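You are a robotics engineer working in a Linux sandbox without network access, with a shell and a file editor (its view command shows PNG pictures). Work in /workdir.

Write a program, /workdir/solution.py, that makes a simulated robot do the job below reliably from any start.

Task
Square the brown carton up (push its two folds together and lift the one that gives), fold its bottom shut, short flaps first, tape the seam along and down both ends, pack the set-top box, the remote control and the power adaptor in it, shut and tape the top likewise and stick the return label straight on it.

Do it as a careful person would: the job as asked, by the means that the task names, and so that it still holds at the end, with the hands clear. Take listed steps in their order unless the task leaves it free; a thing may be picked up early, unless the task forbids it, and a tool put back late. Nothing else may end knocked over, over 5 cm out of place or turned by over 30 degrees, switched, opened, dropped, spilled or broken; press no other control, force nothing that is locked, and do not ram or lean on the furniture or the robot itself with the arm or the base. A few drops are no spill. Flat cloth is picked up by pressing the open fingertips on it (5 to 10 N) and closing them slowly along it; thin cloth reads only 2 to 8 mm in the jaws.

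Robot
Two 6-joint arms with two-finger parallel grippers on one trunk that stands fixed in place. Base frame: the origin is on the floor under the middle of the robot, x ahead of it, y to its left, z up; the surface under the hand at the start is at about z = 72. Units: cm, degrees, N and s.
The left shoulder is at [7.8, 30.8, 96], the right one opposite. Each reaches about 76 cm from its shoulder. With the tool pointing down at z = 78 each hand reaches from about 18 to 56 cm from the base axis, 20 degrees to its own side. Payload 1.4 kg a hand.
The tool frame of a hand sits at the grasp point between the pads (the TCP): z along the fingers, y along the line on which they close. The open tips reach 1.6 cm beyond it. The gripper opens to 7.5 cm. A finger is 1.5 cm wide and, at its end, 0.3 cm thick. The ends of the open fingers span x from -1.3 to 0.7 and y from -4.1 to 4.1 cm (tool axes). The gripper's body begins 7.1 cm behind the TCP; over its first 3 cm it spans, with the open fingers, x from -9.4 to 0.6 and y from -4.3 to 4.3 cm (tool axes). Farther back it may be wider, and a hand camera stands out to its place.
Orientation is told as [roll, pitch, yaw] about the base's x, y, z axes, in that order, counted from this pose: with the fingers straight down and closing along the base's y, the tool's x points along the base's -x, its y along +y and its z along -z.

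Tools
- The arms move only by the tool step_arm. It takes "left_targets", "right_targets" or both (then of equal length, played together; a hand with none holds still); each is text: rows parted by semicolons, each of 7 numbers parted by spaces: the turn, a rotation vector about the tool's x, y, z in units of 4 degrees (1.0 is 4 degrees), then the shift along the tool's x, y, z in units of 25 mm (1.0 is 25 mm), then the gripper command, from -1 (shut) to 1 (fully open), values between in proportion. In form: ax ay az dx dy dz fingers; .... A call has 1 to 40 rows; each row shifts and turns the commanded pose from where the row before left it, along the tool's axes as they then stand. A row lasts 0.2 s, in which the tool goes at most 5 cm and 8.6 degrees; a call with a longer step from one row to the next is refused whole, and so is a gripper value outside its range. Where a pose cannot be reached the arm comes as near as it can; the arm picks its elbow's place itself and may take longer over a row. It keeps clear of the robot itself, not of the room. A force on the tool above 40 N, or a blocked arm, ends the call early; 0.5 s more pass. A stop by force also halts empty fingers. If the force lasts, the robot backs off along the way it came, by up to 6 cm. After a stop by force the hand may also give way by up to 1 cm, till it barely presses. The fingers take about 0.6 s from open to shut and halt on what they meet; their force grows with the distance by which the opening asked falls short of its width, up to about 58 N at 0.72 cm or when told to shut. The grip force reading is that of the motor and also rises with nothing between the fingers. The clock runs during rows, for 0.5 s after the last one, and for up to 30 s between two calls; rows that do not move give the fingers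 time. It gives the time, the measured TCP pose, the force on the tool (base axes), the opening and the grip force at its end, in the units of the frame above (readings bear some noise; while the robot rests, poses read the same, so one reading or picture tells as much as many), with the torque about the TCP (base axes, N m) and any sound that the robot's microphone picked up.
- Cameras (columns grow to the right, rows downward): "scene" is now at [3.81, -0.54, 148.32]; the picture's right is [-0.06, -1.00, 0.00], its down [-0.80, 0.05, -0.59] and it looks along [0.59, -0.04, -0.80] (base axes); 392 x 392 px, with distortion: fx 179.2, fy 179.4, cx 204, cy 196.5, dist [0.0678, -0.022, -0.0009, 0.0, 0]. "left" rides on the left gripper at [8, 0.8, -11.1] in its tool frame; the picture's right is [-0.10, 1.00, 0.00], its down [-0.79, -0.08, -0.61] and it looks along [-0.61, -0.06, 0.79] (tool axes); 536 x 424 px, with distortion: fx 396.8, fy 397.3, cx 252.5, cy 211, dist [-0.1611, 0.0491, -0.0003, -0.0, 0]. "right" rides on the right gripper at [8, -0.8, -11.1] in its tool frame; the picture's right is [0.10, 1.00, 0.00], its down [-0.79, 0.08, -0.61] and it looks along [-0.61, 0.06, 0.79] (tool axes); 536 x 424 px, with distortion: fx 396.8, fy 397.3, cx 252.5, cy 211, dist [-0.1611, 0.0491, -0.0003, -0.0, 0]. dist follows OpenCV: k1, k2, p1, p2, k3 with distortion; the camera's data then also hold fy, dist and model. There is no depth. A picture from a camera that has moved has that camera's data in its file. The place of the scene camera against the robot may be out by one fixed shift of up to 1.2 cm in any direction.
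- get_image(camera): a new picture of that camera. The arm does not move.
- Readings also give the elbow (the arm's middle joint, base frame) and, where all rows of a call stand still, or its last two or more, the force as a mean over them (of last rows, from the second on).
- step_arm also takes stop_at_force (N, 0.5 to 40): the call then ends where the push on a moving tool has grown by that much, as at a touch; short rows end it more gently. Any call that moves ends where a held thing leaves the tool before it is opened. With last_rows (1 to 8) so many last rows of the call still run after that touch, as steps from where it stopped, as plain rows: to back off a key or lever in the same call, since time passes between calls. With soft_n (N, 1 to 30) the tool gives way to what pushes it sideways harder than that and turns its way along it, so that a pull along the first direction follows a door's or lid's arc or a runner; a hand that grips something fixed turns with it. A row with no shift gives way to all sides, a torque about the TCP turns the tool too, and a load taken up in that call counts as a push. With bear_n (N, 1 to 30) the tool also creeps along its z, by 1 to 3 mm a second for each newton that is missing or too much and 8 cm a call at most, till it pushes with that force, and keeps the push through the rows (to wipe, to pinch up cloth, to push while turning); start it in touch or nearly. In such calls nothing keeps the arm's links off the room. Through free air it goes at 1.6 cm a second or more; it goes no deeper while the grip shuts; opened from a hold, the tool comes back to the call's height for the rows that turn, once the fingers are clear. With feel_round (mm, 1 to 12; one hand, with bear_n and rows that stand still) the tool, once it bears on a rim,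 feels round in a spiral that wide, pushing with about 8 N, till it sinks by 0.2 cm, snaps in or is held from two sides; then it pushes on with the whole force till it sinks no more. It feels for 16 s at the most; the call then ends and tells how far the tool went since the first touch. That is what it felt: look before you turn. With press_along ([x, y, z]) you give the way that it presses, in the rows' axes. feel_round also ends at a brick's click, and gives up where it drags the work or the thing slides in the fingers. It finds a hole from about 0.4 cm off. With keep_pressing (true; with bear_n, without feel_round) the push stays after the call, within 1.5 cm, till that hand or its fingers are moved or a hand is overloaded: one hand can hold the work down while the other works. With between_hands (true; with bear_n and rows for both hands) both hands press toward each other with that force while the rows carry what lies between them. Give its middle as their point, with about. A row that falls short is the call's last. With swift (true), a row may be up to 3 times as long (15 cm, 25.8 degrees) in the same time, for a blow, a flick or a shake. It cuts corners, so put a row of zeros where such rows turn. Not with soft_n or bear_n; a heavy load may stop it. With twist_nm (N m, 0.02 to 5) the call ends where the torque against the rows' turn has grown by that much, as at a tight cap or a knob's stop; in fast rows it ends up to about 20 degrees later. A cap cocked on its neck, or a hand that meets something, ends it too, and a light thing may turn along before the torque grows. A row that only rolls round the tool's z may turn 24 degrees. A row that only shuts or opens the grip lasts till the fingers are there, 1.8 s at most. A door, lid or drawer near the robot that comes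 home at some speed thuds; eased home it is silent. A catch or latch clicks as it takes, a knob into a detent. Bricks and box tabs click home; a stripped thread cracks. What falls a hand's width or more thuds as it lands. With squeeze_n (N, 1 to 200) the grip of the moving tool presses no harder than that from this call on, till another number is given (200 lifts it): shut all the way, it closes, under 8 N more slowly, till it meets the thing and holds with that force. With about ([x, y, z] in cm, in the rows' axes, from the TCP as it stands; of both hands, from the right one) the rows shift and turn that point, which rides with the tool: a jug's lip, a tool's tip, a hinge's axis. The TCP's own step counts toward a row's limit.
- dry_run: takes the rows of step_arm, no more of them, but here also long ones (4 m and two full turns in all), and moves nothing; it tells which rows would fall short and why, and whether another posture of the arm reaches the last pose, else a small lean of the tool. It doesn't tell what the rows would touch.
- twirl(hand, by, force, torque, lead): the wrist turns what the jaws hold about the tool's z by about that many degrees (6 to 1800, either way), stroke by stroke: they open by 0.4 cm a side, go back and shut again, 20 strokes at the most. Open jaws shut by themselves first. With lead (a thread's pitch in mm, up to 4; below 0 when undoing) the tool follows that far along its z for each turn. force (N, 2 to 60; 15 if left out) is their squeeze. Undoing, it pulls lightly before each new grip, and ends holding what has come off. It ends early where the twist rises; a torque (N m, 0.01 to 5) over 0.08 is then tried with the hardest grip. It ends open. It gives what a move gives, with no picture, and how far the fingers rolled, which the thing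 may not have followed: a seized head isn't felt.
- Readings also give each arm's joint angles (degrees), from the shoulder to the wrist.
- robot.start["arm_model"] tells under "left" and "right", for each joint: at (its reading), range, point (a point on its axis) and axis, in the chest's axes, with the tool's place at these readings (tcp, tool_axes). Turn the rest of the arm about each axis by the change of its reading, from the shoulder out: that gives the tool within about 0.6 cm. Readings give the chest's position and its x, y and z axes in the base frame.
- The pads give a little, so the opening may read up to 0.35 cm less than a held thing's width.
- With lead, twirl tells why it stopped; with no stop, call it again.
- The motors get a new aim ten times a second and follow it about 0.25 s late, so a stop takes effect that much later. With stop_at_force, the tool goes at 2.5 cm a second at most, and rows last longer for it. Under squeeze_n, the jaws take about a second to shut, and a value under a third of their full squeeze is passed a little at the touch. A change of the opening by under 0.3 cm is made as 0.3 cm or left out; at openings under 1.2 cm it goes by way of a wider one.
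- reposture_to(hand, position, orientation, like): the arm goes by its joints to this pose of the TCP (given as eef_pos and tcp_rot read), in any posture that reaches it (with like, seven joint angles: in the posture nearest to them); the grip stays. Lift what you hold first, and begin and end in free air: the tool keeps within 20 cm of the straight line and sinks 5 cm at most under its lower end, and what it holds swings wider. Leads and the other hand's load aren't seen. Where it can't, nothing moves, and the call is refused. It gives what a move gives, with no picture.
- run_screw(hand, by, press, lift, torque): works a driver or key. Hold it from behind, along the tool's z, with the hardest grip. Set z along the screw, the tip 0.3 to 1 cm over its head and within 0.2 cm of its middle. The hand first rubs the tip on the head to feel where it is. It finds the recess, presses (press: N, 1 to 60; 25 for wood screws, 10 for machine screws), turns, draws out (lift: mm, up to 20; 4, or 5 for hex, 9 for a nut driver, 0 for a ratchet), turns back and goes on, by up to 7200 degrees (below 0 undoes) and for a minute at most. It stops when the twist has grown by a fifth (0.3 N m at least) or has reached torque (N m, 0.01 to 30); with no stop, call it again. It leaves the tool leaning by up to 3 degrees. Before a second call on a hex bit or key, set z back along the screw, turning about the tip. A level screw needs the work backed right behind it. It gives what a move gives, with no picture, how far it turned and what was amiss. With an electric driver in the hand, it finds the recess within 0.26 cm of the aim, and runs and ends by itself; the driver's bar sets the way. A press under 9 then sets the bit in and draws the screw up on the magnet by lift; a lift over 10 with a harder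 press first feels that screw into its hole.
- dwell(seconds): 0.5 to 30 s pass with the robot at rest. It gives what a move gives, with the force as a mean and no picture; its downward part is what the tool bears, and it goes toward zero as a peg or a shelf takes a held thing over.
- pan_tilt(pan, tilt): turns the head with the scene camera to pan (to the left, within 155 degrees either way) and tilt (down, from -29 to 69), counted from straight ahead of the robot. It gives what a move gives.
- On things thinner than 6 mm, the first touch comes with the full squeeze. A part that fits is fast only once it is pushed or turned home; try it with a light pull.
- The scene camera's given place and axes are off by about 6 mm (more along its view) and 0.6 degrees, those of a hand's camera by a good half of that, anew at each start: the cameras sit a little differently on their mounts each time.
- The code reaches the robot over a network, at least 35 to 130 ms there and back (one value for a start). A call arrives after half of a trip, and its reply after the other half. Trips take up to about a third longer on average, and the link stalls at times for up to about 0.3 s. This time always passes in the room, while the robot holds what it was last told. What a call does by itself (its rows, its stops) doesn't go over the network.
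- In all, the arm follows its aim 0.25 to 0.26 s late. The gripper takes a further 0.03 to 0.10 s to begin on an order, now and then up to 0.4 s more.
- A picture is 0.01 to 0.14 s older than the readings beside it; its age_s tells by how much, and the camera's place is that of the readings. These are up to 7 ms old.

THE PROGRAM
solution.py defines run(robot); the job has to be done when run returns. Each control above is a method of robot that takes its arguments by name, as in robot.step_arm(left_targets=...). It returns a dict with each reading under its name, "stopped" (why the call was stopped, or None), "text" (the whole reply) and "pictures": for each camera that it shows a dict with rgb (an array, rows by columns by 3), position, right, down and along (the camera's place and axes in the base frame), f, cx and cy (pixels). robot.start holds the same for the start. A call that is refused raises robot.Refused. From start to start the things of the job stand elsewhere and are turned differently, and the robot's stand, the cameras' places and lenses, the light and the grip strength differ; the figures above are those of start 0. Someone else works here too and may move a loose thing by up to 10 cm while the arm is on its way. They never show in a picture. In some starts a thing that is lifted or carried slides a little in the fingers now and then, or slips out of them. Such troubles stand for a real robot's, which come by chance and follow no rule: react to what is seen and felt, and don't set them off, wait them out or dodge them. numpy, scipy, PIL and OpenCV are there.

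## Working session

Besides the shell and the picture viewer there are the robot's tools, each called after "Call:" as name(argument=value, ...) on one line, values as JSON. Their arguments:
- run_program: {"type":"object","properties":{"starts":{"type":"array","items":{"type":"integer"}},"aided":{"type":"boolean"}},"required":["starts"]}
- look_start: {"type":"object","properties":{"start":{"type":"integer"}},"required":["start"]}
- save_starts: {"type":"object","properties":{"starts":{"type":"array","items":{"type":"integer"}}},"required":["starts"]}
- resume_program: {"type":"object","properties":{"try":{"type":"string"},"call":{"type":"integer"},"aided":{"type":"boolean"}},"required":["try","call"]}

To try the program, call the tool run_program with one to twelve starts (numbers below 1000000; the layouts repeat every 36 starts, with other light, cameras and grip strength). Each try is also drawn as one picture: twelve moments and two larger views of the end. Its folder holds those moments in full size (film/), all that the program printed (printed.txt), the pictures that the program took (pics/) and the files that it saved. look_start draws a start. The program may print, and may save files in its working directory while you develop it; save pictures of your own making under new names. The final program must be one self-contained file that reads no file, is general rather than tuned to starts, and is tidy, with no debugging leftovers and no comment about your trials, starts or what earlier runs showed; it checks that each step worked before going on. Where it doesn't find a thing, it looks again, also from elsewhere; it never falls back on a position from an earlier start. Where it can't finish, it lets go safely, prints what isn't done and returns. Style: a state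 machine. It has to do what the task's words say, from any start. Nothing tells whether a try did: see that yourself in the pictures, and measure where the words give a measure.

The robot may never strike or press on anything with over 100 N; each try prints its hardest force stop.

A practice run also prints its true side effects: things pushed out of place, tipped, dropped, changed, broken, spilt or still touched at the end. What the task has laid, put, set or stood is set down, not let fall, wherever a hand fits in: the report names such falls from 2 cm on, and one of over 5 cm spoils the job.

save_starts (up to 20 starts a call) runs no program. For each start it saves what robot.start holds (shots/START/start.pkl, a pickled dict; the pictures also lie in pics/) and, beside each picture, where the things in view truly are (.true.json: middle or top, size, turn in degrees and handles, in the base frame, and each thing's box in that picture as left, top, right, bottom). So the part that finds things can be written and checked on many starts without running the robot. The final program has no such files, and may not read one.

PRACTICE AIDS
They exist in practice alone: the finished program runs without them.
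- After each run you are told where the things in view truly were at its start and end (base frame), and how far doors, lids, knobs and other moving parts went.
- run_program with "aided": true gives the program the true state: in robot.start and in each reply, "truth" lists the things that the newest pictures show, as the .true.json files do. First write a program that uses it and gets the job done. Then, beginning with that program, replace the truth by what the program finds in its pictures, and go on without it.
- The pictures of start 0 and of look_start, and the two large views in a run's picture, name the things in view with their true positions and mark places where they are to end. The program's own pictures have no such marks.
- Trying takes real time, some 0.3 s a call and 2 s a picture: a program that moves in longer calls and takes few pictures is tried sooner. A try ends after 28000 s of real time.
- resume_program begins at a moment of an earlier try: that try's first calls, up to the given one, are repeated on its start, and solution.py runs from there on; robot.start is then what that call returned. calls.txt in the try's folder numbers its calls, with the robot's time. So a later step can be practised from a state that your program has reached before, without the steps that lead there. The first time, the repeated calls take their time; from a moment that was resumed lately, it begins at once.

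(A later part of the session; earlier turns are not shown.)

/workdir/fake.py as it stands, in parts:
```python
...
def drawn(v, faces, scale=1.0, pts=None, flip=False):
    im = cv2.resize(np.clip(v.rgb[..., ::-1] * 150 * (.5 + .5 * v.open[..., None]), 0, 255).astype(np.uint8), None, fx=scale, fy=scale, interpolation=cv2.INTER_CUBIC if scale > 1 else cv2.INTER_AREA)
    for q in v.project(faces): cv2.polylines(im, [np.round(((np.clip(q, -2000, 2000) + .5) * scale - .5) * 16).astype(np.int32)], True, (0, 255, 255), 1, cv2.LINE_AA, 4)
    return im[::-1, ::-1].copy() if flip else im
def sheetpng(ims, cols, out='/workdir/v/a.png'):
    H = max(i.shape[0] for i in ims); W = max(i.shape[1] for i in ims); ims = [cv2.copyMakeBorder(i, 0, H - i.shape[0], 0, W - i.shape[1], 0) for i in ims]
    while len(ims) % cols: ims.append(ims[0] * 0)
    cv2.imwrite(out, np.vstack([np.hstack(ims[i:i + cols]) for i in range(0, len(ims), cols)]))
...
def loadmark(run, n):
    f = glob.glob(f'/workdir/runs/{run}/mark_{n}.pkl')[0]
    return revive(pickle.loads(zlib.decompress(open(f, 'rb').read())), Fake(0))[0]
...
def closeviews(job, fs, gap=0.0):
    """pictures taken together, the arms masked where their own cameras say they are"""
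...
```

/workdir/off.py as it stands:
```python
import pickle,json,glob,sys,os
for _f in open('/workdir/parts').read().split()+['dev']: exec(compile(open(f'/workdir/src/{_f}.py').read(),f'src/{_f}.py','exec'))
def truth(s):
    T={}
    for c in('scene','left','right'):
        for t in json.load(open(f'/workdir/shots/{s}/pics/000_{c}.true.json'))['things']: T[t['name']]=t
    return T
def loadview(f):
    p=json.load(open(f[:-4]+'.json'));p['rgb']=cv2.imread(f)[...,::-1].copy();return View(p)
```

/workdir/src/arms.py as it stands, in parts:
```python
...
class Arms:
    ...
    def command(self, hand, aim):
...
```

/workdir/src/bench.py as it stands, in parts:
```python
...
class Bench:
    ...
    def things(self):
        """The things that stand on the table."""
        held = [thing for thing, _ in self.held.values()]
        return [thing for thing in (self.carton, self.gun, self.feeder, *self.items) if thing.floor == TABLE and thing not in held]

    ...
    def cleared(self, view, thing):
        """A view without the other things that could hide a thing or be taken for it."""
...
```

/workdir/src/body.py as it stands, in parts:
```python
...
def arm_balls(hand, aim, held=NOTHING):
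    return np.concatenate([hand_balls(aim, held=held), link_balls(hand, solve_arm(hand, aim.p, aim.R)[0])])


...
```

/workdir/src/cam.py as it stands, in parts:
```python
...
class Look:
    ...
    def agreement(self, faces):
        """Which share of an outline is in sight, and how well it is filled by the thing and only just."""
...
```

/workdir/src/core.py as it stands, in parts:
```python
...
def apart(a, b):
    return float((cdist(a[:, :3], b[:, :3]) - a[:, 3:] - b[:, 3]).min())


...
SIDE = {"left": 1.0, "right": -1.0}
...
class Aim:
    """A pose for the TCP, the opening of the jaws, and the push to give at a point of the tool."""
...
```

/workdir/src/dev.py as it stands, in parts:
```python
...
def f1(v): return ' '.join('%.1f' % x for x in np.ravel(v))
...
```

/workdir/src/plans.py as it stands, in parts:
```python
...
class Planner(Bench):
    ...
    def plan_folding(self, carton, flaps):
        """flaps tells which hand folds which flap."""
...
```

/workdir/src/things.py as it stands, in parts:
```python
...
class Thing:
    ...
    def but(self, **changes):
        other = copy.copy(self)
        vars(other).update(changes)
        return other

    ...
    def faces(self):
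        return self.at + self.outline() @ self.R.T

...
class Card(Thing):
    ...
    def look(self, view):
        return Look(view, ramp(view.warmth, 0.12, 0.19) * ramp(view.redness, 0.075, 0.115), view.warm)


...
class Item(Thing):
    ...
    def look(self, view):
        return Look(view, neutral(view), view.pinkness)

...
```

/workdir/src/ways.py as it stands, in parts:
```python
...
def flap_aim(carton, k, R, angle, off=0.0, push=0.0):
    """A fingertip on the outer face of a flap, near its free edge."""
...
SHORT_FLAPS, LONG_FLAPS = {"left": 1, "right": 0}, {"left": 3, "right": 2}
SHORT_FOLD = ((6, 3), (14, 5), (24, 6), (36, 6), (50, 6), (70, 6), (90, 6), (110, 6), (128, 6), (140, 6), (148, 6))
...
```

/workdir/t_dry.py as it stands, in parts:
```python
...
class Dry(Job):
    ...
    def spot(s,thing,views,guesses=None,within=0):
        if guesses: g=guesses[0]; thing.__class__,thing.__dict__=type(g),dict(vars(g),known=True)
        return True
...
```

View /workdir/runs/107_start1/film.png

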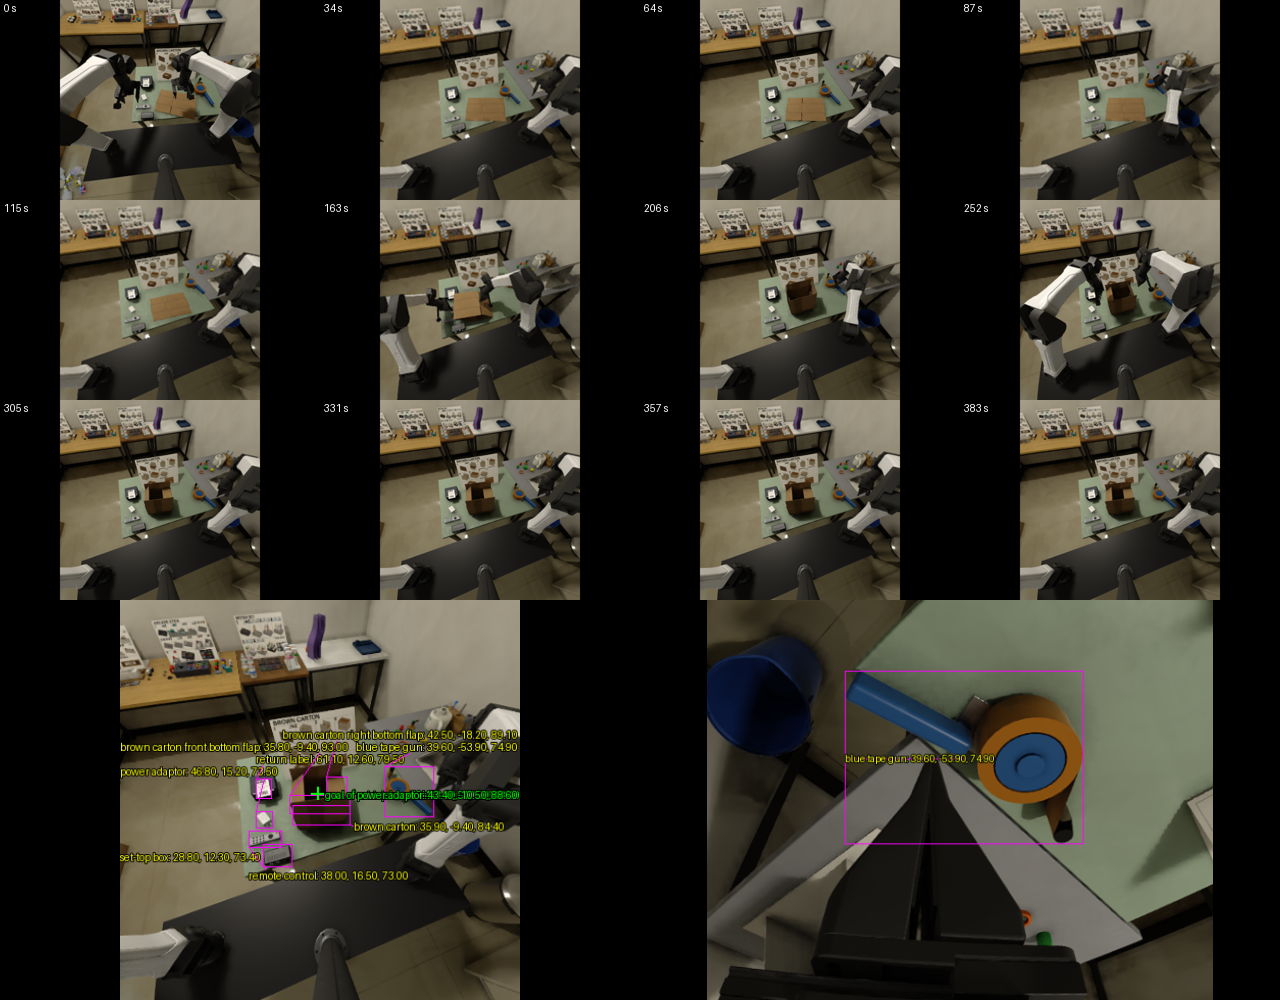

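```bash
cd /workdir && sed -n 1,16p src/core.py; sed -n 73,92p src/core.py; sed -n 125,238p src/core.py; cat > /tmp/a.py <<'E'
from fake import *
for run,n in (('107_start1',134),('107_start4',140),('101_start1',197)):
    j=loadmark(run,n); c=j.carton; fr,sp=j.plan_folding(c,SHORT_FLAPS); A=j.arms
    print(run,c.at,c.yaw,sp,{h:f1(A.offset[h]) for h in SIDE})
    out=[]
    for ang,push in SHORT_FOLD:
        aims={h:flap_aim(c,k,fr[h],ang,0,push) for h,k in SHORT_FLAPS.items()}
        cmd={h:Aim(*A.command(h,aims[h]),0) for h in SIDE}
        out.append('%d:%.1f/%.1f'%(ang,apart(*[arm_balls(h,aims[h]) for h in SIDE]),apart(*[arm_balls(h,cmd[h]) for h in SIDE])))
    print(' '.join(out))
E
python - < /tmp/a.py
```

```text
"""Erects, fills, tapes and labels a carton with two soft arms. Units: cm, degrees, N."""
import collections
import copy
import functools
import itertools
import math

import cv2
import numpy as np
from scipy.optimize import least_squares
from scipy.sparse.csgraph import dijkstra
from scipy.spatial.distance import cdist
from scipy.spatial.transform import Rotation

# ---------------------------------------------------------------- geometry

def leaning(out, angle, side=X, side_angle=0.0):
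    """The way of fingers that point down, with the wrist leant towards out and towards side."""
    return unit(-Z - math.tan(math.radians(angle)) * out - math.tan(math.radians(side_angle)) * side)


def best_of(options, scores, enough=np.inf):
    """The option whose worst score is highest, and that score; scores(option) yields them one by one."""
    best, top = None, -np.inf
    for option in options:
        worst = np.inf
        for score in scores(option):
            worst = min(worst, score)
            if worst <= top:
                break
        if worst > top:
            best, top = option, worst
            if top >= enough:
                break
    return best, top

def gaps(balls, blocks):
    """How far each ball (x, y, z, radius) lies outside each block."""
    x, y, z = (np.abs(np.array([block.planes for block in blocks]) @ np.vstack([balls[:, :3].T, np.ones(len(balls))]))
               - np.array([block.size for block in blocks])[..., None] / 2).transpose(1, 0, 2)
    inside = np.maximum(np.maximum(x, y), z)
    return np.where(inside < 0, inside, np.sqrt(np.maximum(x, 0) ** 2 + np.maximum(y, 0) ** 2 + np.maximum(z, 0) ** 2)) - balls[:, 3]


def placed(balls, origin, R):
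    moved = balls.copy()
    moved[:, :3] = origin + balls[:, :3] @ R.T
    return moved


def clearance(balls, blocks):
    return float(gaps(balls, blocks).min()) if len(blocks) else 99.0


def apart(a, b):
    return float((cdist(a[:, :3], b[:, :3]) - a[:, 3:] - b[:, 3]).min())


# ---------------------------------------------------------------- the arms' build

SIDE = {"left": 1.0, "right": -1.0}
OTHER = {"left": "right", "right": "left"}
LIMITS = np.array([[-148, 173], [-88, 118], [2, 175], [-88, 88], [2, 178], [-118, 118]], float)
SHOULDER = vec(6, -30, 96)
MIRROR = np.diag([1.0, -1.0, 1.0])
TOOL_ZERO = np.array([[1.0, 0, 0], [0, 0, 1], [0, -1, 0]])
UPPER_ARM, FOREARM, WRIST = 26.4, math.hypot(6.0, 24.5), 7.4
FOREARM_BEND = math.degrees(math.atan2(6.0, 24.5))
TIP = vec(-0.3, 0, 1.6)


def shoulder(hand):
    return SHOULDER * (1, -SIDE[hand], 1)


def solve_arm(hand, p, R):
    """The six joint angles of a pose and their least margin to a limit in degrees (below 0: out of reach)."""
    if hand == "left":
        p, R = MIRROR @ p, MIRROR @ R @ MIRROR
    w = p - 16.63 * R[:, 2] - 4.4 * R[:, 0] - SHOULDER
    swing = math.atan2(w[1], w[0])
    c, s = math.cos(swing), math.sin(swing)
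    M = np.array([[c, s, 0], [-s, c, 0], [0, 0, 1]]) @ R @ TOOL_ZERO.T
    pitch = math.atan2(M[0, 1], M[2, 1])
    r, h = math.hypot(w[0], w[1]) - 2.0 - WRIST * math.sin(pitch), w[2] - WRIST * math.cos(pitch)
    d = math.hypot(r, h)
    bend = math.acos(max(-1.0, min(1.0, (d * d - UPPER_ARM ** 2 - FOREARM ** 2) / (2 * UPPER_ARM * FOREARM))))
    lift = math.degrees(math.atan2(r, h) - math.atan2(FOREARM * math.sin(bend), UPPER_ARM + FOREARM * math.cos(bend)))
    elbow = math.degrees(bend) + FOREARM_BEND
    q = vec(math.degrees(swing), lift, elbow, wrap(math.degrees(pitch) - lift - elbow),
            math.degrees(math.acos(max(-1.0, min(1.0, M[1, 1])))), math.degrees(math.atan2(M[1, 0], -M[1, 2])))
    return q, float(min((q - LIMITS[:, 0]).min(), (LIMITS[:, 1] - q).min(), 6.0 * (UPPER_ARM + FOREARM - d)))


def arm_joints(hand, q):
    """Where the shoulder, the elbow, its outer corner and the two wrist joints lie."""
    swing, a, b, c = np.radians((q[0], q[1], q[1] + q[2], q[1] + q[2] + q[3]))
    r, h = np.cumsum([(2.0, 0.0), (UPPER_ARM * math.sin(a), UPPER_ARM * math.cos(a)), (-6 * math.cos(b), 6 * math.sin(b)),
                      (24.5 * math.sin(b), 24.5 * math.cos(b)), (WRIST * math.sin(c), WRIST * math.cos(c))], 0).T
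    return shoulder(hand) + np.column_stack([r * math.cos(swing), -SIDE[hand] * r * math.sin(swing), h])


def arm_pose(hand, q):
    """Pose of the TCP at these joint angles."""
    R = turn(Z, q[0]) @ turn(Y, q[1] + q[2] + q[3]) @ turn(X, q[4]) @ turn(Y, q[5]) @ TOOL_ZERO
    if hand == "left":
        R = MIRROR @ R @ MIRROR
    return arm_joints(hand, q)[-1] + 16.63 * R[:, 2] + 4.4 * R[:, 0], R


def jacobian(hand, q):
    """Shift (cm) and turn (degrees) of the TCP for each degree of each joint."""
    p, R = arm_pose(hand, q)
    moved = [arm_pose(hand, q + 0.01 * e) for e in np.eye(6)]
    return np.array([np.r_[p2 - p, rotvec(R2 @ R.T)] for p2, R2 in moved]).T / 0.01


class Aim:
    """A pose for the TCP, the opening of the jaws, and the push to give at a point of the tool."""

    def __init__(self, p, R, gap=None, push=(0, 0, 0), at=TIP):
        self.p, self.R, self.gap = np.asarray(p, float), R, gap
        self.push, self.at = np.asarray(push, float), np.asarray(at, float)

    @property
    def tip(self):
        return self.p + self.R @ TIP

    @property
    def point(self):
        return self.p + self.R @ self.at

    def but(self, shift=(0, 0, 0), gap=None, push=None):
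        return Aim(self.p + shift, self.R, self.gap if gap is None else gap, self.push if push is None else push, self.at)

    def slack(self, shift=(0, 0, 0), gap=None):
        return self.but(shift, gap, (0, 0, 0))

    def towards(self, other, share):
        R = self.R @ from_rotvec(share * rotvec(self.R.T @ other.R))
        p = (1 - share) * (self.p + self.R @ other.at) + share * other.point - R @ other.at
        return Aim(p, R, other.gap, (1 - share) * self.push + share * other.push, other.at)


def tip_at(point, R, gap=0.0, push=(0, 0, 0)):
    return Aim(np.asarray(point, float) - R @ TIP, R, gap, push)


def margin(hand, aim):
    return solve_arm(hand, aim.p, aim.R)[1]
107_start1 [ 43.56 -13.38   0.  ] 92.03660505410656 0.8929064155149362 {'left': '0.8 0.3 0.8 1.0 0.7 -0.6', 'right': '-2.1 0.1 1.1 2.8 -2.6 -0.6'}
6:13.7/10.0 14:12.2/7.4 24:10.2/5.0 36:7.8/3.1 50:5.6/1.9 70:3.5/1.8 90:2.8/2.9 110:2.7/4.5 128:3.8/7.4 140:5.3/9.4 148:6.5/10.8
107_start4 [ 43.22 -13.02   0.  ] 99.88918671396925 0.8929064155149322 {'left': '1.2 -0.1 1.0 -1.1 1.5 -0.2', 'right': '-0.2 -0.1 0.7 1.8 2.0 -0.4'}
6:13.7/11.0 14:12.2/8.3 24:10.2/6.0 36:7.8/4.2 50:5.6/3.0 70:3.5/2.7 90:2.8/3.8 110:2.7/5.3 128:3.8/8.5 140:5.3/10.5 148:6.5/12.0
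101_start1 [ 42.9  -15.58   0.  ] 127.83822425106955 0.3101415559096618 {'left': '1.0 0.0 1.0 0.9 0.7 -0.5', 'right': '-2.4 -0.2 1.6 2.7 -2.5 -0.9'}
6:11.5/10.7 14:11.4/8.1 24:11.3/5.8 36:9.2/4.0 50:6.9/2.7 70:4.9/2.4 90:4.2/4.1 110:4.0/5.6 128:5.1/8.4 140:6.6/9.9 148:7.8/11.1
```

```bash
cd /workdir && cat t_dry.py; cat off.py | head -30; grep -n "pics\|Moved" runs/107_start4/printed.txt | head -3; ls runs/107_start4/pics/*.png | tail -16 | xargs -n1 basename | tr '\n' ' '
```

```text
from fake import *
def _cmd(s,h,a): s.last_q[h]=solve_arm(h,a.p,a.R)[0]; return a.p,a.R
Arms.command=_cmd
class Dry(Job):
    def views(s,*h): return []
    def look_round(s,guesses=None):
        if guesses and isinstance(guesses[-1],Carton) and not s.carton.taped: guesses=[g for g in guesses if g.tumbles==s.tt]
        s.spot(s.carton,[],guesses)
    tt=0
    def spot(s,thing,views,guesses=None,within=0):
        if guesses: g=guesses[0]; thing.__class__,thing.__dict__=type(g),dict(vars(g),known=True)
        return True
    def holding(s,h): return h in s.held
    def go(s,ways,**o):
        s.arms.heard='snap rip'
        for h,w in ways.items():
            for a in (w if isinstance(w,list) else [w]):
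                if margin(h,a)<0: s.o+=' !%s%.0f'%(h[0],margin(h,a))
        super().go(ways,**o)
    def pick(s,t,g): s.o+=' %s%.0f/%.1f'%(g.hand[0].upper(),math.degrees(math.acos(-g.R[2,2])),s.grasp_room(g,t,t)); super().pick(t,g)
    def put(s,h,p): s.o+='>%.0f,%.0f'%tuple(p.at[:2])*isinstance(p,Item); super().put(h,p)
    def drag(s,t,g,*a): s.o+=' drag%.0f'%t.way_from(g); super().drag(t,g,*a)
    def lead(s,g): s.o+=" %s%.0f,%.0f,%.0f/%.1f"%("st"[g.tumbles-s.carton.tumbles],*g.at[:2],g.yaw,s.plan_clamp(s.carton,g)[1]); super().lead(g); s.tt=g.tumbles
    def check_unmoved(s,t): pass
    def peel(s): r=super().peel(); s.o+=' L%.1f'%s.plan_labelling(s.carton)[-1]; return r
    def fold(s,f,*a): s.o+=' f%.1f'%s.plan_folding(s.carton,f)[1]; return super().fold(f,*a)
    def tape(s): s.o+=' T%.1f'%s.plan_taping(s.carton)[2]; return super().tape()
    def release(s,h,p,g):
        if p.floor>TABLE: s.o+=' P%.1f'%s.plan_packing(*s.held[h],s.carton)[2]
        super().release(h,p,g)
Carton.top_in=lambda c,v: ('taped','plain','open')[b.tt-1]
Carton.taped_share=lambda c,v: 1
_tr=Arms.travel
def travel(s,goals,blocks):
    try: _tr(s,goals,blocks)
    except Trouble:
        b.dbg=(goals,blocks); raise
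Arms.travel=travel
def dry(k):
    global b
    b=world(k,Dry); b.o=''; t0=time.time()
    if k==8: b.gun.at[1]=-57
    b.gun_home,b.taping=None,[Grasp("right",*next(b.gun.holds()))]; b.parking=vec(b.table.front+22,b.table.right,0); b.rest()
    st=b.stow_gun
    try:
        for n in range(45):
            if st: st=st(); b.o+=' |'
    except Trouble as e: b.o+=' TROUBLE %s %s'%(st.__name__,e)
    print(k,b.o.replace(' |','|'),'%.0fs %.0fs'%(time.time()-t0,b.arms.robot.t),flush=True)

    return b
if __name__=='__main__':
    for k in map(int,sys.argv[1:]): dry(k)
import pickle,json,glob,sys,os
for _f in open('/workdir/parts').read().split()+['dev']: exec(compile(open(f'/workdir/src/{_f}.py').read(),f'src/{_f}.py','exec'))
def truth(s):
    T={}
    for c in('scene','left','right'):
        for t in json.load(open(f'/workdir/shots/{s}/pics/000_{c}.true.json'))['things']: T[t['name']]=t
    return T
def loadview(f):
    p=json.load(open(f[:-4]+'.json'));p['rgb']=cv2.imread(f)[...,::-1].copy();return View(p)
304_left.png 305_right.png 311_scene.png 312_scene.png 314_scene.png 315_scene.png 319_scene.png 320_left.png 325_scene.png 326_scene.png 331_scene.png 332_left.png 337_scene.png 338_scene.png 343_scene.png 344_left.png 
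```

```bash
cd /workdir && cat src/things.py
```

```text
# ---------------------------------------------------------------- the things of the job

def sheet(x0, x1, half_width, z0, z1):
    return [(x0, -half_width, z0), (x1, -half_width, z1), (x1, half_width, z1), (x0, half_width, z0)]


def neutral(view):
    """Grey, black and white, as against the green table and the brown card."""
    shade = 1 - ramp(view.light, 0.15, 0.55)
    pinkness, warmth = view.pinkness + 0.06 * shade, view.warmth - 0.14 * shade
    return ramp(pinkness, 0.03, 0.075) * ramp(-warmth, -0.11, -0.06) * ramp(view.warmth, -0.22, -0.15)


def white_look(view, point):
    """Printed white near a point, lit or in shadow: neutral and about as bright as the brightest thing close by."""
    def square(size):
        return np.ones((2 * round(0.5 * size * view.focal[0] / norm(point - view.at)) + 1,) * 2)

    light = cv2.morphologyEx(view.light, cv2.MORPH_CLOSE, square(0.8))
    likeness = neutral(view) * ramp(light / (cv2.dilate(light, square(2.5)) + 0.01), 0.6, 0.8) * ramp(light, 0.55, 0.8)
    return Look(view, likeness, np.log(light + 0.1) + 3 * view.pinkness)


class Thing:
    """A thing on the table: where it stands, its outline and bulk in its own frame, and how it looks."""

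    name, yaws, spread = "", range(0, 180, 6), (2.0, 2.0, 8.0)
    height, floor, footing, shows = TABLE, TABLE, 6.0, True

    def __init__(self, at=(50, -15, 0), yaw=0.0):
        self.at, self.yaw, self.known = level(at), yaw, False

    @property
    def R(self):
        return turn(Z, self.yaw)

    def but(self, **changes):
        other = copy.copy(self)
        vars(other).update(changes)
        return other

    def shifted(self, numbers):
        """A copy, changed by the numbers of a fit."""
        return self.but(at=self.at + level(numbers), yaw=self.yaw + numbers[2])

    def outline(self):
        return np.concatenate([block.faces() for block in self.bulk()])

    def faces(self):
        return self.at + self.outline() @ self.R.T

    def blocks(self):
        return [block.placed(self.at, self.R) for block in self.bulk()]

    def balls(self, step=3.0):
        return np.concatenate([block.balls(step) for block in self.blocks()])

    def towards(self, other, share):
        return self.but(at=self.at + share * (other.at - self.at), yaw=self.yaw + share * (other.yaw - self.yaw))

    def way_from(self, other):
        """How far its corners lie from those of another placing."""
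        return float(np.linalg.norm(self.faces() - other.faces(), axis=-1).max())


class Card(Thing):
    name = "carton"

    def look(self, view):
        return Look(view, ramp(view.warmth, 0.12, 0.19) * ramp(view.redness, 0.075, 0.115), view.warm)


class FlatCarton(Card):
    """Its x runs from the fold that stays down to the fold that gives."""

    yaws, height, footing = range(-170, 10, 3), 73.3, 12.0

    def outline(self):
        return np.array([sheet(-18.5, -3.5, 11.9, 72.75, 73.27), sheet(-3.5, 18.5, 12.4, 73.3, 73.3),
                         sheet(-18.5, 3.5, 12.4, 72.35, 72.35), sheet(3.5, 18.5, 11.9, 72.35, 72.85)])

    def bulk(self):
        return [Block.between((-18.5, -12.4, TABLE), (18.5, 12.4, 73.3))]


class Carton(Card):
    """The squared carton. Its x runs along the seams; each tumble takes it a quarter turn away from the robot.

    The flaps of the end that is up, or comes up next, are told in the order -x, +x, near, far: 0 is open, 90 shut."""

    LENGTH, WIDTH, DEPTH, SHORT_FLAP, LONG_FLAP = 22.6, 15.8, 9.6, 7.1, 7.6
    MIDDLES = (79.8, 84.45, 79.8, 77.15)
    OUTWARD = (-X, X, Y, -Y)

    def __init__(self, at, yaw):
        super().__init__(at, yaw)
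        self.tumbles, self.skew, self.flaps, self.spread = 0, 0.0, np.zeros(4), (2.0, 2.0, 6.0, 12.0)

    yaws = property(lambda self: self.yaw + np.arange(-40, 41, 5.0))
    height = property(lambda self: self.MIDDLES[self.tumbles])
    footing = property(lambda self: (7.0, 10.0, 14.0, 9.5)[self.tumbles])
    centre = property(lambda self: level(self.at, self.height))
    rim = property(lambda self: self.centre + self.DEPTH / 2 * Z)
    taped = property(lambda self: self.tumbles > 1 or self.flaps.min() == 90)
    along = property(lambda self: heading(self.yaw))
    away = property(lambda self: heading(self.yaw - 90))

    def shifted(self, numbers):
        other = super().shifted(numbers)
        if len(numbers) > 3 and not self.taped:
            other.skew = self.skew + numbers[3]
        return other

    def tumbled(self):
        return self.but(tumbles=self.tumbles + 1, skew=0.0 if self.taped else self.skew, flaps=np.zeros(4))

    def outline(self):
        half, faces = vec(self.LENGTH, self.WIDTH, self.DEPTH) / 2, []
        for k, out in enumerate(self.OUTWARD):
            edge, side = half * out, half * np.cross(Z, out)
            faces.append([edge - side - half * Z, edge + side - half * Z, edge + side + half * Z, edge - side + half * Z])
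            for up, angle in ((Z, self.flaps[k]), (-Z, 0 if self.tumbles < 2 else 90)):
                cos, sin, _ = heading(angle)
                hinge, flap = edge + half * up + 0.2 * sin * up, (self.SHORT_FLAP if k < 2 else self.LONG_FLAP) * (cos * up - sin * out)
                faces.append([hinge - side, hinge + side, hinge + side + flap, hinge - side + flap])
        (cos, sin, _), lying = heading(self.skew), 1 - self.tumbles % 2
        faces = np.array(faces) @ np.array([X, (-sin, cos, 0), Z]) @ turn(X, -90 * lying).T
        return faces + (self.height - lying * half[1] * (1 - cos)) * Z

    def bulk(self):
        corners = self.outline().reshape(-1, 3)
        return [Block.between(corners.min(0), corners.max(0))]

    def top_pixels(self, view):
        """Rows of pixels along the carton's top: three in its middle and two to each side."""
        block = self.blocks()[0]
        return view.project(block.centre + np.array([[(x, y, block.size[2] / 2) for x in range(-8, 9, 2)]
                                                     for y in (-1, 0, 1, -5, -4, 4, 5)]) @ block.R.T)

    def taped_share(self, view):
        warmth = sample(view.warmth, self.top_pixels(view))
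        return np.mean(np.median(warmth[:3], 0) - np.median(warmth[3:]) > 0.17)

    def top_in(self, view):
        """What a view shows on top of the carton: an "open" mouth, a "taped" seam or "plain" card."""
        if np.percentile(sample(view.light, self.top_pixels(view)), 20) < 0.25:
            return "open"
        return "taped" if self.taped_share(view) > 0.5 else "plain"

    def body(self):
        """The upright carton without its flaps."""
        return Block(self.centre, (self.LENGTH, self.WIDTH, self.DEPTH), self.R)

    def hinge(self, k):
        """The middle of a flap's hinge, the way out over its wall, and the flap's length."""
        out = self.R @ self.OUTWARD[k]
        return self.rim + out * ((self.LENGTH if k < 2 else self.WIDTH) / 2 - 0.2), out, self.SHORT_FLAP if k < 2 else self.LONG_FLAP


class Item(Thing):
    """One of the things to pack: a box, known by its top face."""

    size, jut, weight, middle, footing = vec(0, 0, 0), 0.0, 1.0, Z, 4.0

    @property
    def height(self):
        return self.floor + self.size[2]

    def outline(self):
        length, width = self.size[:2] / 2
        return np.array([sheet(-length, length, width, self.height, self.height)])

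    def bulk(self):
        return [Block((self.floor + self.size[2] / 2) * Z, self.size + 2 * self.jut * X)]

    def look(self, view):
        return Look(view, neutral(view), view.pinkness)

    @property
    def width(self):
        return self.size[1]

    def holds(self):
        """The TCP's places and the tool's frames, in the thing's own frame, at which it can be pinched."""
        for side, lean, flip in itertools.product((0, 8, -8), (0, 12, -12, 25, -25, 40, -40, 55, -55), (1, -1)):
            R = axes(leaning(X, lean, Y, side), flip * X)
            depth = min(2.0, self.size[2] - 0.45 - abs(R[2, 0]) - 3 * abs(R[2, 1]))
            if depth > 0.8:
                yield (self.size[2] - depth) * Z + (0.8 * R[0, 2]) * X - R @ TIP, R


class SetTopBox(Item):
    name, size, weight = "set-top box", vec(11, 5.6, 2.8), 1.5

    def look(self, view):
        return Look(view, neutral(view) * ramp(-view.light, -1.05, -0.8), view.pinkness - 0.2 * view.light)


class Remote(Item):
    name, size, weight = "remote control", vec(13.5, 3.8, 2), 0.8


class Adaptor(Item):
    """Its prongs jut out of one end."""

    name, size, jut, weight = "power adaptor", vec(6.2, 4.2, 3), 1.7, 0.8

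    def look(self, view):
        return Look(view, neutral(view) * ramp(view.light, 0.3, 0.45), view.pinkness)


class Gun(Thing):
    """The tape gun on its side; its x runs from the handle to the roller."""

    name, yaws, height, spread = "tape gun", range(-90, 90, 4), 75.5, (2.0, 2.0, 5.0)
    BALLS = np.array([*[(a, -1.7, 0, 1.8) for a in range(-14, -1, 2)], (9, -2.5, 0, 3.2), (13.5, -4.5, 0, 2.7),
                      *[(*(vec(4.1, 1.1, z) + 4.2 * heading(a)), 1.1) for a in range(0, 360, 30) for z in (-1.8, 1.8)]])
    MIDDLE, ROLLER, HANDLE = 74.9, vec(14.15, -5.1, 0), vec(-5, -1.7, -0.3)
    TAPING = axes(leaning(-X, 15), X)
    width, weight, middle = 2.2, 5.0, vec(1.5, 0.1, 2.9)

    def holds(self):
        """The hold for taping, then those for carrying."""
        for R in (self.TAPING, *(axes(leaning(-X, lean), -X) for lean in (20, 30, 38))):
            yield self.HANDLE + (self.MIDDLE - TABLE) * Z, R

    def balls(self, step=None):
        return placed(self.BALLS, level(self.at, self.MIDDLE), self.R)

    def outline(self):
        hub = [np.array(sheet(-3.4, 3.4, 1.4, 77.4, 77.4)) @ turn(Z, a).T + (4.1, 1.1, 0) for a in range(0, 180, 45)]
        return np.r_[Block((-7.8, -1.85, self.MIDDLE), (12.8, 2.1, 2.6)).faces(), hub]

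    def bulk(self):
        return [Block((-8.3, -1.7, self.MIDDLE), (14, 2.6, 3)), Block((4.1, 1.1, self.MIDDLE), (10.4, 10.4, 5.8)),
                Block((11.5, -3.2, self.MIDDLE), (8, 6.5, 5.8))]

    def look(self, view):
        return Look(view, ramp(-view.warmth, 0.15, 0.3), -view.warm)


class Label(Thing):
    """Its x runs from the end that is pinched, and may be raised, to the other one."""

    name, spread, raised, pressed = "label", (2.0, 2.0, 8.0), 0.0, False
    yaws = property(lambda self: self.yaw + np.arange(-30, 31, 5.0))
    PINCH = -3.3 * X

    def outline(self):
        return np.array([sheet(-5 + 0.2 * self.raised, -1.7, 3, self.height + self.raised, self.height),
                         sheet(-1.7, 5, 3, self.height, self.height)])

    def point(self, spot):
        return level(self.at, self.height) + self.R @ spot

    def look(self, view):
        return white_look(view, level(self.at, self.height))


class Feeder(Label):
    """The feeder is known by the label that lies on it."""

    name, yaws, height, spread = "label feeder", range(-90, 90, 4), 79.5, (2.0, 2.0, 5.0)

    def outline(self):
        return np.array([sheet(-5, 5, 3, self.height, self.height)])

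    def bulk(self):
        return [Block.between((-2.9, -6, TABLE), (9.2, 6, self.height))]


class Table:
    """The edges of the table and the leaflet that stands at its back."""

    def __init__(self, view):
        spots = plan_spots(TABLE)
        green = view.open & (np.abs(view.pinkness) < 0.05) & (np.abs(view.warmth) < 0.05) & (view.light > 0.55)
        top = spots[patches(plan(view, green, TABLE), 100)]
        self.front, self.right = np.percentile(top[:, :2], 0.1, axis=0)
        self.back, self.left = np.percentile(top[:, :2], 99.9, axis=0)
        paper = plan(view, neutral(view) * (view.light > 0.6) * view.open, TABLE)
        paper = spots[patches(paper * (self.inside(spots) > 0.5) * (spots[..., 0] > self.front + 38), 150)]
        foot = paper[paper[:, 0] < paper[:, 0].min() + 8]
        self.leaflet = Block.between((foot[:, 0].min() - 0.5, foot[:, 1].min() - 1, TABLE), (120, foot[:, 1].max() + 1, 104))

    def inside(self, points):
        """How far points lie within the edges."""
        x, y = points[..., 0], points[..., 1]
        return np.min([x - self.front, self.back - x, self.left - y, y - self.right], 0)


def patches(image, area):
    """The patches of a plan that cover at least so many square centimetres."""
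    mask = cv2.morphologyEx((image > 0.5).astype(np.uint8), cv2.MORPH_OPEN, np.ones((4, 4)))
    _, labels, stats, _ = cv2.connectedComponentsWithStats(mask)
    found = (labels > 0) & (stats[labels, cv2.CC_STAT_AREA] * PLAN_STEP ** 2 >= area)
    if not found.any():
        raise Trouble("the table is not in sight")
    return found


def fitted(thing, looks, reaches=(2.5, 1.5, 1.0, 0.7, 0.5)):
    """The thing, set onto its edges in the looks."""
    def model(numbers):
        faces = thing.shifted(numbers).faces()
        return [look.view.local(faces) for look in looks]

    return thing.shifted(fit_edges(looks, model, thing.spread, reaches, 0.15)[0])


def searched(thing, look, allowed):
    """The thing at the place on the table where it fits a look best."""
    for _ in range(2):
        turned = {yaw: (thing.at, thing.shifted((0, 0, yaw - thing.yaw)).faces()) for yaw in thing.yaws}
        at, yaw = search_plan(look, turned, thing.height, allowed)
        thing = thing.shifted((*(at - thing.at)[:2], yaw - thing.yaw))
    return thing
```

```bash
cd /workdir && cat src/eyes.py | sed -n 1,60p; cat > /tmp/a.py <<'E'
from fake import *
j=loadmark('107_start4',284); P='runs/107_start4/pics/'
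vs=closeviews(j,[P+'319_scene.png',P+'320_left.png'],7.5); ims=[]
for t in j.things()[1:]:
    sh=[t.look(j.cleared(v,t)).agreement(t.faces()) for v in vs]; b=t.but(); ok=j.spot(b,vs)
    print(t.name,f1(t.at),f1(t.yaw),np.round(sh,2).tolist(),ok,f1(b.at),f1(b.yaw))
F=np.concatenate([t.faces() for t in j.things()[1:]])
sheetpng([drawn(vs[0],F,2)[200:624,100:636],drawn(vs[1],F,1,flip=True)],2)
E
python - < /tmp/a.py
```

```text
# ---------------------------------------------------------------- the cameras

class Eyes:
    """Takes pictures and places them in the one frame that the cameras and the arms share."""

    FIX_SPREAD = {"scene": (0.5, 0.5, 0.6, 0.4, 0.4, 0.4), "left": (0.2,) * 3 + (0.25,) * 3, "right": (0.2,) * 3 + (0.25,) * 3}
    OFFSET_SPREAD = (1, 1, 1, 3, 2, 2)

    def __init__(self, arms):
        self.arms, self.mount, self.colour = arms, {}, {}
        self.fix = {camera: np.zeros(6) for camera in self.FIX_SPREAD}
        for hand in SIDE:
            view, (p, R) = View(arms.robot.start["pictures"][hand]), arms.reading(hand)
            self.mount[hand] = (R.T @ (view.at - p), R.T @ view.R)

    def told(self, camera, view):
        """What the robot tells of a camera's place: the pose itself, or the arm's joint angles."""
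        if camera == "scene":
            return view.at, view.R
        at, R = self.mount[camera]
        return solve_arm(camera, view.at - view.R @ R.T @ at, view.R @ R.T)[0]

    def place(self, camera, told, fix, offset):
        if camera == "scene":
            return told[0] + fix[:3], told[1] @ from_rotvec(fix[3:])
        (p, R), (at, mounted) = arm_pose(camera, told + offset), self.mount[camera]
        return p + R @ (at + fix[:3]), R @ mounted @ from_rotvec(fix[3:])

    def picture(self, camera):
        """A view in plain colours with the robot's own parts left out, and what was told of its place."""
        arms = self.arms
        view = View(arms.robot.get_image(camera=camera)["pictures"][camera])
        told = self.told(camera, view)
        view.at, view.R = self.place(camera, told, self.fix[camera], arms.offset.get(camera))
        for hand in SIDE:
            aim = arms.now(hand)
            parts, held = arm_parts(hand, aim), placed(arms.load[hand].balls, aim.p, aim.R)
            view = view.without(parts[:3], 0.35) if hand == camera else view.without(parts, 0.9)
            view = view.without([held], 0.6)
        return view, told

    def view(self, camera):
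        view = self.picture(camera)[0]
        if camera not in self.colour:
            self.learn_colour(camera, [view])
        view.balance(self.colour[camera])
        return view

    def learn_colour(self, camera, views):
        colours = [colour for colour in (view.table_colour() for view in views) if colour is not None]
        if not colours:
            raise Trouble(f"the {camera} camera does not see the table")
        self.colour[camera] = np.median(colours, 0)

    def aim_at(self, hand, target, eye, roll=0.0):
        """The pose of a hand whose camera looks from eye, with the target clear of the fingers."""
        along = unit(target - eye)
        right = unit(np.cross(Z, target - shoulder(hand)))
tape gun 51.7 -54.2 0.0 27.7 [[1.0, 0.7], [0.0, 0.0]] False 51.7 -54.2 0.0 27.7
label feeder 62.5 12.4 0.0 -1.9 [[0.58, 0.85], [0.0, 0.0]] False 62.5 12.4 0.0 -1.9
set-top box 34.7 9.3 0.0 51.3 [[0.0, 0.0], [0.96, 0.81]] False 34.7 9.3 0.0 51.3
remote control 51.6 21.8 0.0 12.2 [[0.0, 0.0], [0.0, 0.0]] False 51.6 21.8 0.0 12.2
power adaptor 45.2 7.4 0.0 121.7 [[0.0, 0.0], [1.0, 0.4]] True 57.5 3.3 0.0 40.8
```

View /workdir/v/a.png

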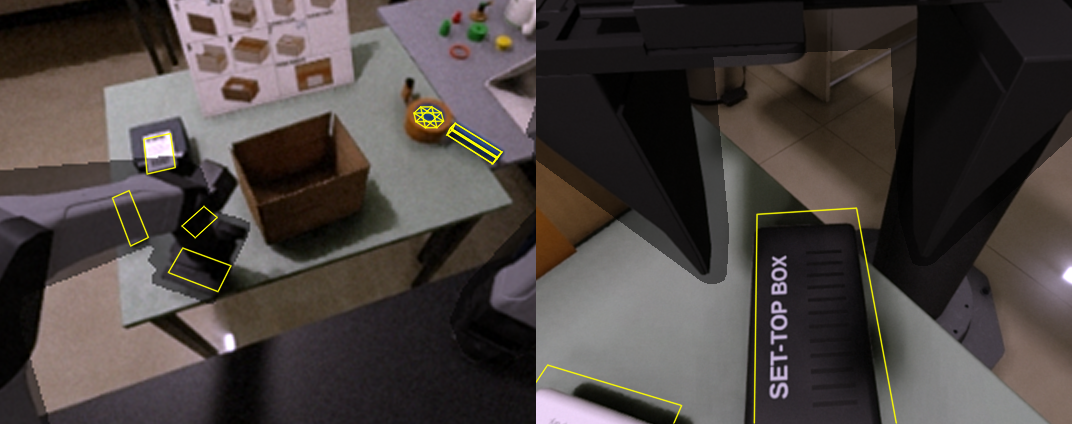

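```bash
cd /workdir && sed -n 1,208p src/cam.py
```

```text
# ---------------------------------------------------------------- pictures

def ramp(value, low, high):
    return np.clip((value - low) / (high - low), 0, 1)


class View:
    """A picture freed of distortion, with its camera. The columns of R are its right, its down and the line of sight."""

    def __init__(self, picture):
        self.at = np.asarray(picture["position"], float)
        u, _, vt = np.linalg.svd(np.column_stack([picture["right"], picture["down"], picture["along"]]))
        self.R = u @ vt
        self.focal, self.middle = vec(picture["f"], picture.get("fy", picture["f"])), vec(picture["cx"], picture["cy"])
        K = np.r_[np.c_[np.diag(self.focal), self.middle], [Z]]
        rgb = np.asarray(picture["rgb"], np.float32)
        maps = cv2.initUndistortRectifyMap(K, vec(*picture.get("dist", np.zeros(5))), None, K, rgb.shape[1::-1], cv2.CV_32FC1)
        self.rgb = np.maximum(cv2.remap(rgb, *maps, cv2.INTER_CUBIC), 0)
        self.open = cv2.remap(np.ones(rgb.shape[:2], np.float32), *maps, cv2.INTER_LINEAR) > 0.99

    def local(self, points):
        return (points - self.at) @ self.R

    def pixels(self, local):
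        return local[..., :2] / np.maximum(local[..., 2:], 0.5) * self.focal + self.middle

    def project(self, points):
        return self.pixels(self.local(points))

    def rays(self, pixels):
        """Lines of sight in the camera's own axes."""
        return np.concatenate([(pixels - self.middle) / self.focal, np.ones_like(pixels[..., :1])], -1)

    def on_level(self, pixels, z):
        rays = self.rays(np.asarray(pixels, float)) @ self.R.T
        return self.at + rays * (z - self.at[2]) / np.minimum(rays[..., 2:], -1e-3)

    def spots(self, z):
        """The point of a level that each pixel shows."""
        return self.on_level(np.stack(np.indices(self.open.shape)[::-1], -1), z)

    def shape(self, pixel_groups):
        """Mask of the convex hulls of groups of pixels."""
        mask = np.zeros(self.open.shape, np.uint8)
        for pixels in pixel_groups:
            corners = np.round(16 * np.clip(pixels.reshape(-1, 2), -2000, 2500)).astype(np.int32)
            cv2.fillConvexPoly(mask, cv2.convexHull(corners), 1, shift=4)
        return mask > 0

    def without(self, ball_groups, pad):
        """The same view with all that these bodies cover left out."""
        ring, groups = np.array([heading(a)[:2] for a in range(0, 360, 45)]), []
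        for balls in ball_groups:
            local = self.local(balls[:, :3])
            ahead = local[:, 2] > 1.5
            if ahead.any():
                radius = (balls[ahead, 3] + pad) * self.focal[0] / local[ahead, 2]
                groups.append(self.pixels(local[ahead])[:, None] + radius[:, None, None] * ring)
        rest = copy.copy(self)
        rest.open = self.open & ~self.shape(groups)
        return rest

    def table_colour(self):
        """The colour of the lit table top: the greenest that is common where the table must be."""
        spot, rgb = self.spots(TABLE), cv2.GaussianBlur(self.rgb, (0, 0), 1) + 1
        colours = rgb[self.open & (rgb[..., 1] > 50) & (np.abs(spot[..., :2] - (56, -22)) < (20, 34)).all(-1)]
        if len(colours) < 300:
            return None
        redness = np.log(colours[:, 0] / colours[:, 1])
        steps = np.arange(-0.5, 0.5, 0.01)
        counts = np.array([(np.abs(redness - step) < 0.025).sum() for step in steps])
        first = int(np.argmax(counts > 0.2 * counts.max()))
        colours = colours[np.abs(redness - steps[first + counts[first:first + 8].argmax()]) < 0.03]
        return np.median(colours[colours[:, 1] >= np.median(colours[:, 1])], 0)

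    def balance(self, table_colour):
        """Works out the colour measures, in which the lit table is a neutral 1."""
        self.rgb = self.rgb / table_colour.astype(np.float32)
        r, g, b = np.moveaxis(cv2.GaussianBlur(self.rgb, (0, 0), 0.5), -1, 0)
        self.light, self.warm = (r + g + b) / 3, r - b
        self.warmth, self.redness = (r - b) / (r + b + 0.12), (r - g) / (r + g + 0.12)
        self.pinkness = (r + b - 2 * g) / (2 * g + 0.12)


def sample(image, pixels):
    pixels = pixels.astype(np.float32)
    return cv2.remap(image.astype(np.float32), pixels[..., 0], pixels[..., 1], cv2.INTER_LINEAR)


class Look:
    """How a kind of thing shows in a view: how like it each pixel is, and a measure that steps at its edge."""

    def __init__(self, view, likeness, contrast):
        self.view, self.likeness, self.contrast = view, likeness.astype(np.float32), contrast
        self.votes = np.where(view.open, 2 * self.likeness - 1, 0).astype(np.float32)

    def cover(self, faces):
        return self.view.shape(self.view.project(faces))

    def score(self, faces):
        """The votes within an outline, weighted by the size of a pixel on the table."""
        return float(self.votes[self.cover(faces)].sum() * ((self.view.at[2] - TABLE) / self.view.focal[0]) ** 2)

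    def agreement(self, faces):
        """Which share of an outline is in sight, and how well it is filled by the thing and only just."""
        inside = self.cover(faces)
        width = 2 * max(2, round(0.08 * math.sqrt(inside.sum()))) + 1
        ring = (cv2.dilate(inside.astype(np.uint8), np.ones((width, width))) > 0) & ~inside & self.view.open
        seen = inside & self.view.open
        filled = self.likeness[seen].sum() / (seen.sum() + self.likeness[ring].sum() + 1)
        return seen.sum() / (inside.sum() + 1), float(filled)

    def edges(self, faces, reach, shares):
        """For points on the outline of faces (camera axes): which are usable, their normals and the edge's pixels."""
        view = self.view
        points = edge_points(faces, shares)
        pixels = view.pixels(points)
        along = view.pixels(points + 0.01 * (np.roll(faces, -1, 1) - faces)[:, :, None]) - pixels
        normals = along[..., ::-1] * (1, -1) / (np.linalg.norm(along, axis=-1, keepdims=True) + 1e-9)
        inward = view.pixels(points + 0.01 * (faces.mean(1)[:, None, None] - points)) - pixels
        normals *= -np.sign((normals * inward).sum(-1, keepdims=True))
        pixels, normals = pixels.reshape(-1, 2), normals.reshape(-1, 2)
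        usable = ~pierces(view.rays(pixels + 0.3 * normals), faces) & (points[..., 2].ravel() > 3)
        offsets = np.arange(-reach - 3, reach + 3.1, 0.5)
        lines = pixels[:, None] + offsets[:, None] * normals[:, None]
        like, contrast, seen = (sample(image, lines) for image in (self.likeness, self.contrast, view.open))
        window = lambda image, a, b: sum(image[:, 6 + k:len(offsets) - 6 + k] for k in range(a, b + 1)) / (b - a + 1)
        step = np.maximum(window(contrast, -3, -1) - window(contrast, 1, 3), 0)
        gate = ramp(window(like, -6, -2) - window(like, 2, 6), 0.15, 0.6) * (window(seen, -6, 6) > 0.99)
        strength = step * gate / (1 + (offsets[6:-6] / reach) ** 2)
        peak = strength.argmax(1)
        near = np.abs(np.arange(strength.shape[1]) - peak[:, None]) <= 3
        found = (near * step ** 3 * offsets[6:-6]).sum(1) / ((near * step ** 3).sum(1) + 1e-12)
        usable &= (gate[np.arange(len(peak)), peak] > 0.5) & (strength.max(1) > 0.01) & (seen[:, len(offsets) // 2] > 0.99)
        return usable, normals[usable], (pixels + found[:, None] * normals)[usable]


def edge_points(faces, shares):
    return faces[:, :, None] + shares[:, None] * (np.roll(faces, -1, 1) - faces)[:, :, None]


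def pierces(rays, faces):
    """Whether rays from the origin go through any of the parallelograms."""
    frames = np.stack([faces[:, 0], faces[:, 1] - faces[:, 0], faces[:, 3] - faces[:, 0]], -1)
    k = np.einsum("fij,nj->nfi", np.linalg.pinv(frames), rays)
    return ((k[..., 1:] > 0) & (k[..., 1:] < k[..., :1])).all(-1).any(1)


def fit_edges(looks, model, spread, reaches, noise):
    """Fits numbers, each about 0 with its spread, so that the outlines of model(numbers) lie on the looks' edges.

    The model gives faces in each camera's axes. Reach and noise are in cm at the thing. Edge points of a look that
    face the same way share their weight. Returns the numbers and, for each look, how many edge points agree."""
    spread, shares = np.asarray(spread, float), np.linspace(0.06, 0.94, 9)
    x = np.zeros(len(spread))
    for reach in reaches:
        faces = model(x * spread)
        scales = [look.view.focal[0] / max(8, np.median(f[..., 2])) for look, f in zip(looks, faces)]
        edges = [look.edges(f, max(2, round(reach * scale)), shares) for look, f, scale in zip(looks, faces, scales)]

        def misses(x):
            return [((look.view.pixels(edge_points(f, shares).reshape(-1, 3)[usable]) - target) * normals).sum(1) / scale
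                    for look, f, scale, (usable, normals, target) in zip(looks, model(x * spread), scales, edges)]

        miss = np.concatenate(misses(x))
        slope = np.array([np.concatenate(misses(x + 1e-3 * e)) - miss for e in np.eye(len(x))]).T / 1e-3
        alike = np.concatenate([np.exp(-cdist(normals, normals, "sqeuclidean") / 0.1).sum(1) for _, normals, _ in edges])
        share = 2 / np.maximum(alike, 5) / noise ** 2
        step = np.zeros(len(x))
        for width in (2 * reach, reach / 2, reach / 4, reach / 5):
            weight = share / (1 + ((miss + slope @ step) / max(width, 2 * noise)) ** 2) ** 2
            normal = slope.T @ (weight[:, None] * slope) + np.eye(len(x))
            step = -np.linalg.solve(normal, slope.T @ (weight * miss) + x)
        x = x + step
    return x * spread, [int((np.abs(m) < 0.35).sum()) for m in misses(x)]


PLAN_CORNER, PLAN_STEP, PLAN_SHAPE = vec(100, 45, 0), 0.4, (220, 320)


def plan_spots(z):
    """The places that the pixels of a plan of the table stand for."""
    rows, cols = np.indices(PLAN_SHAPE)
    return level(PLAN_CORNER, z) - PLAN_STEP * (rows[..., None] * X + cols[..., None] * Y)


def plan(view, image, z):
    return sample(image, view.project(plan_spots(z)))


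def search_plan(look, outlines, z, allowed):
    """Where on the table an outline fits best. The outlines are faces about a middle: {yaw: (middle, faces)}."""
    view, best = look.view, (-np.inf, None, None)
    votes = plan(view, look.votes, z)
    for yaw, (middle, faces) in outlines.items():
        spots = np.clip((level(middle, z) - view.on_level(view.project(faces), z))[..., 1::-1], -45, 45) / PLAN_STEP
        half = int(np.abs(spots).max()) + 5
        inside = np.zeros((2 * half + 1,) * 2, np.uint8)
        for face in spots:
            cv2.fillConvexPoly(inside, np.round(16 * (face + half)).astype(np.int32), 1, shift=4)
        pattern = 1.5 * inside - 0.5 * cv2.dilate(inside, np.ones((7, 7)))
        score = np.where(allowed, cv2.filter2D(votes, -1, pattern, borderType=cv2.BORDER_CONSTANT), -np.inf)
        row, col = np.unravel_index(score.argmax(), score.shape)
        if score[row, col] > best[0]:
            best = (score[row, col], PLAN_CORNER - PLAN_STEP * vec(row, col, 0), float(yaw))
    return best[1:]
```

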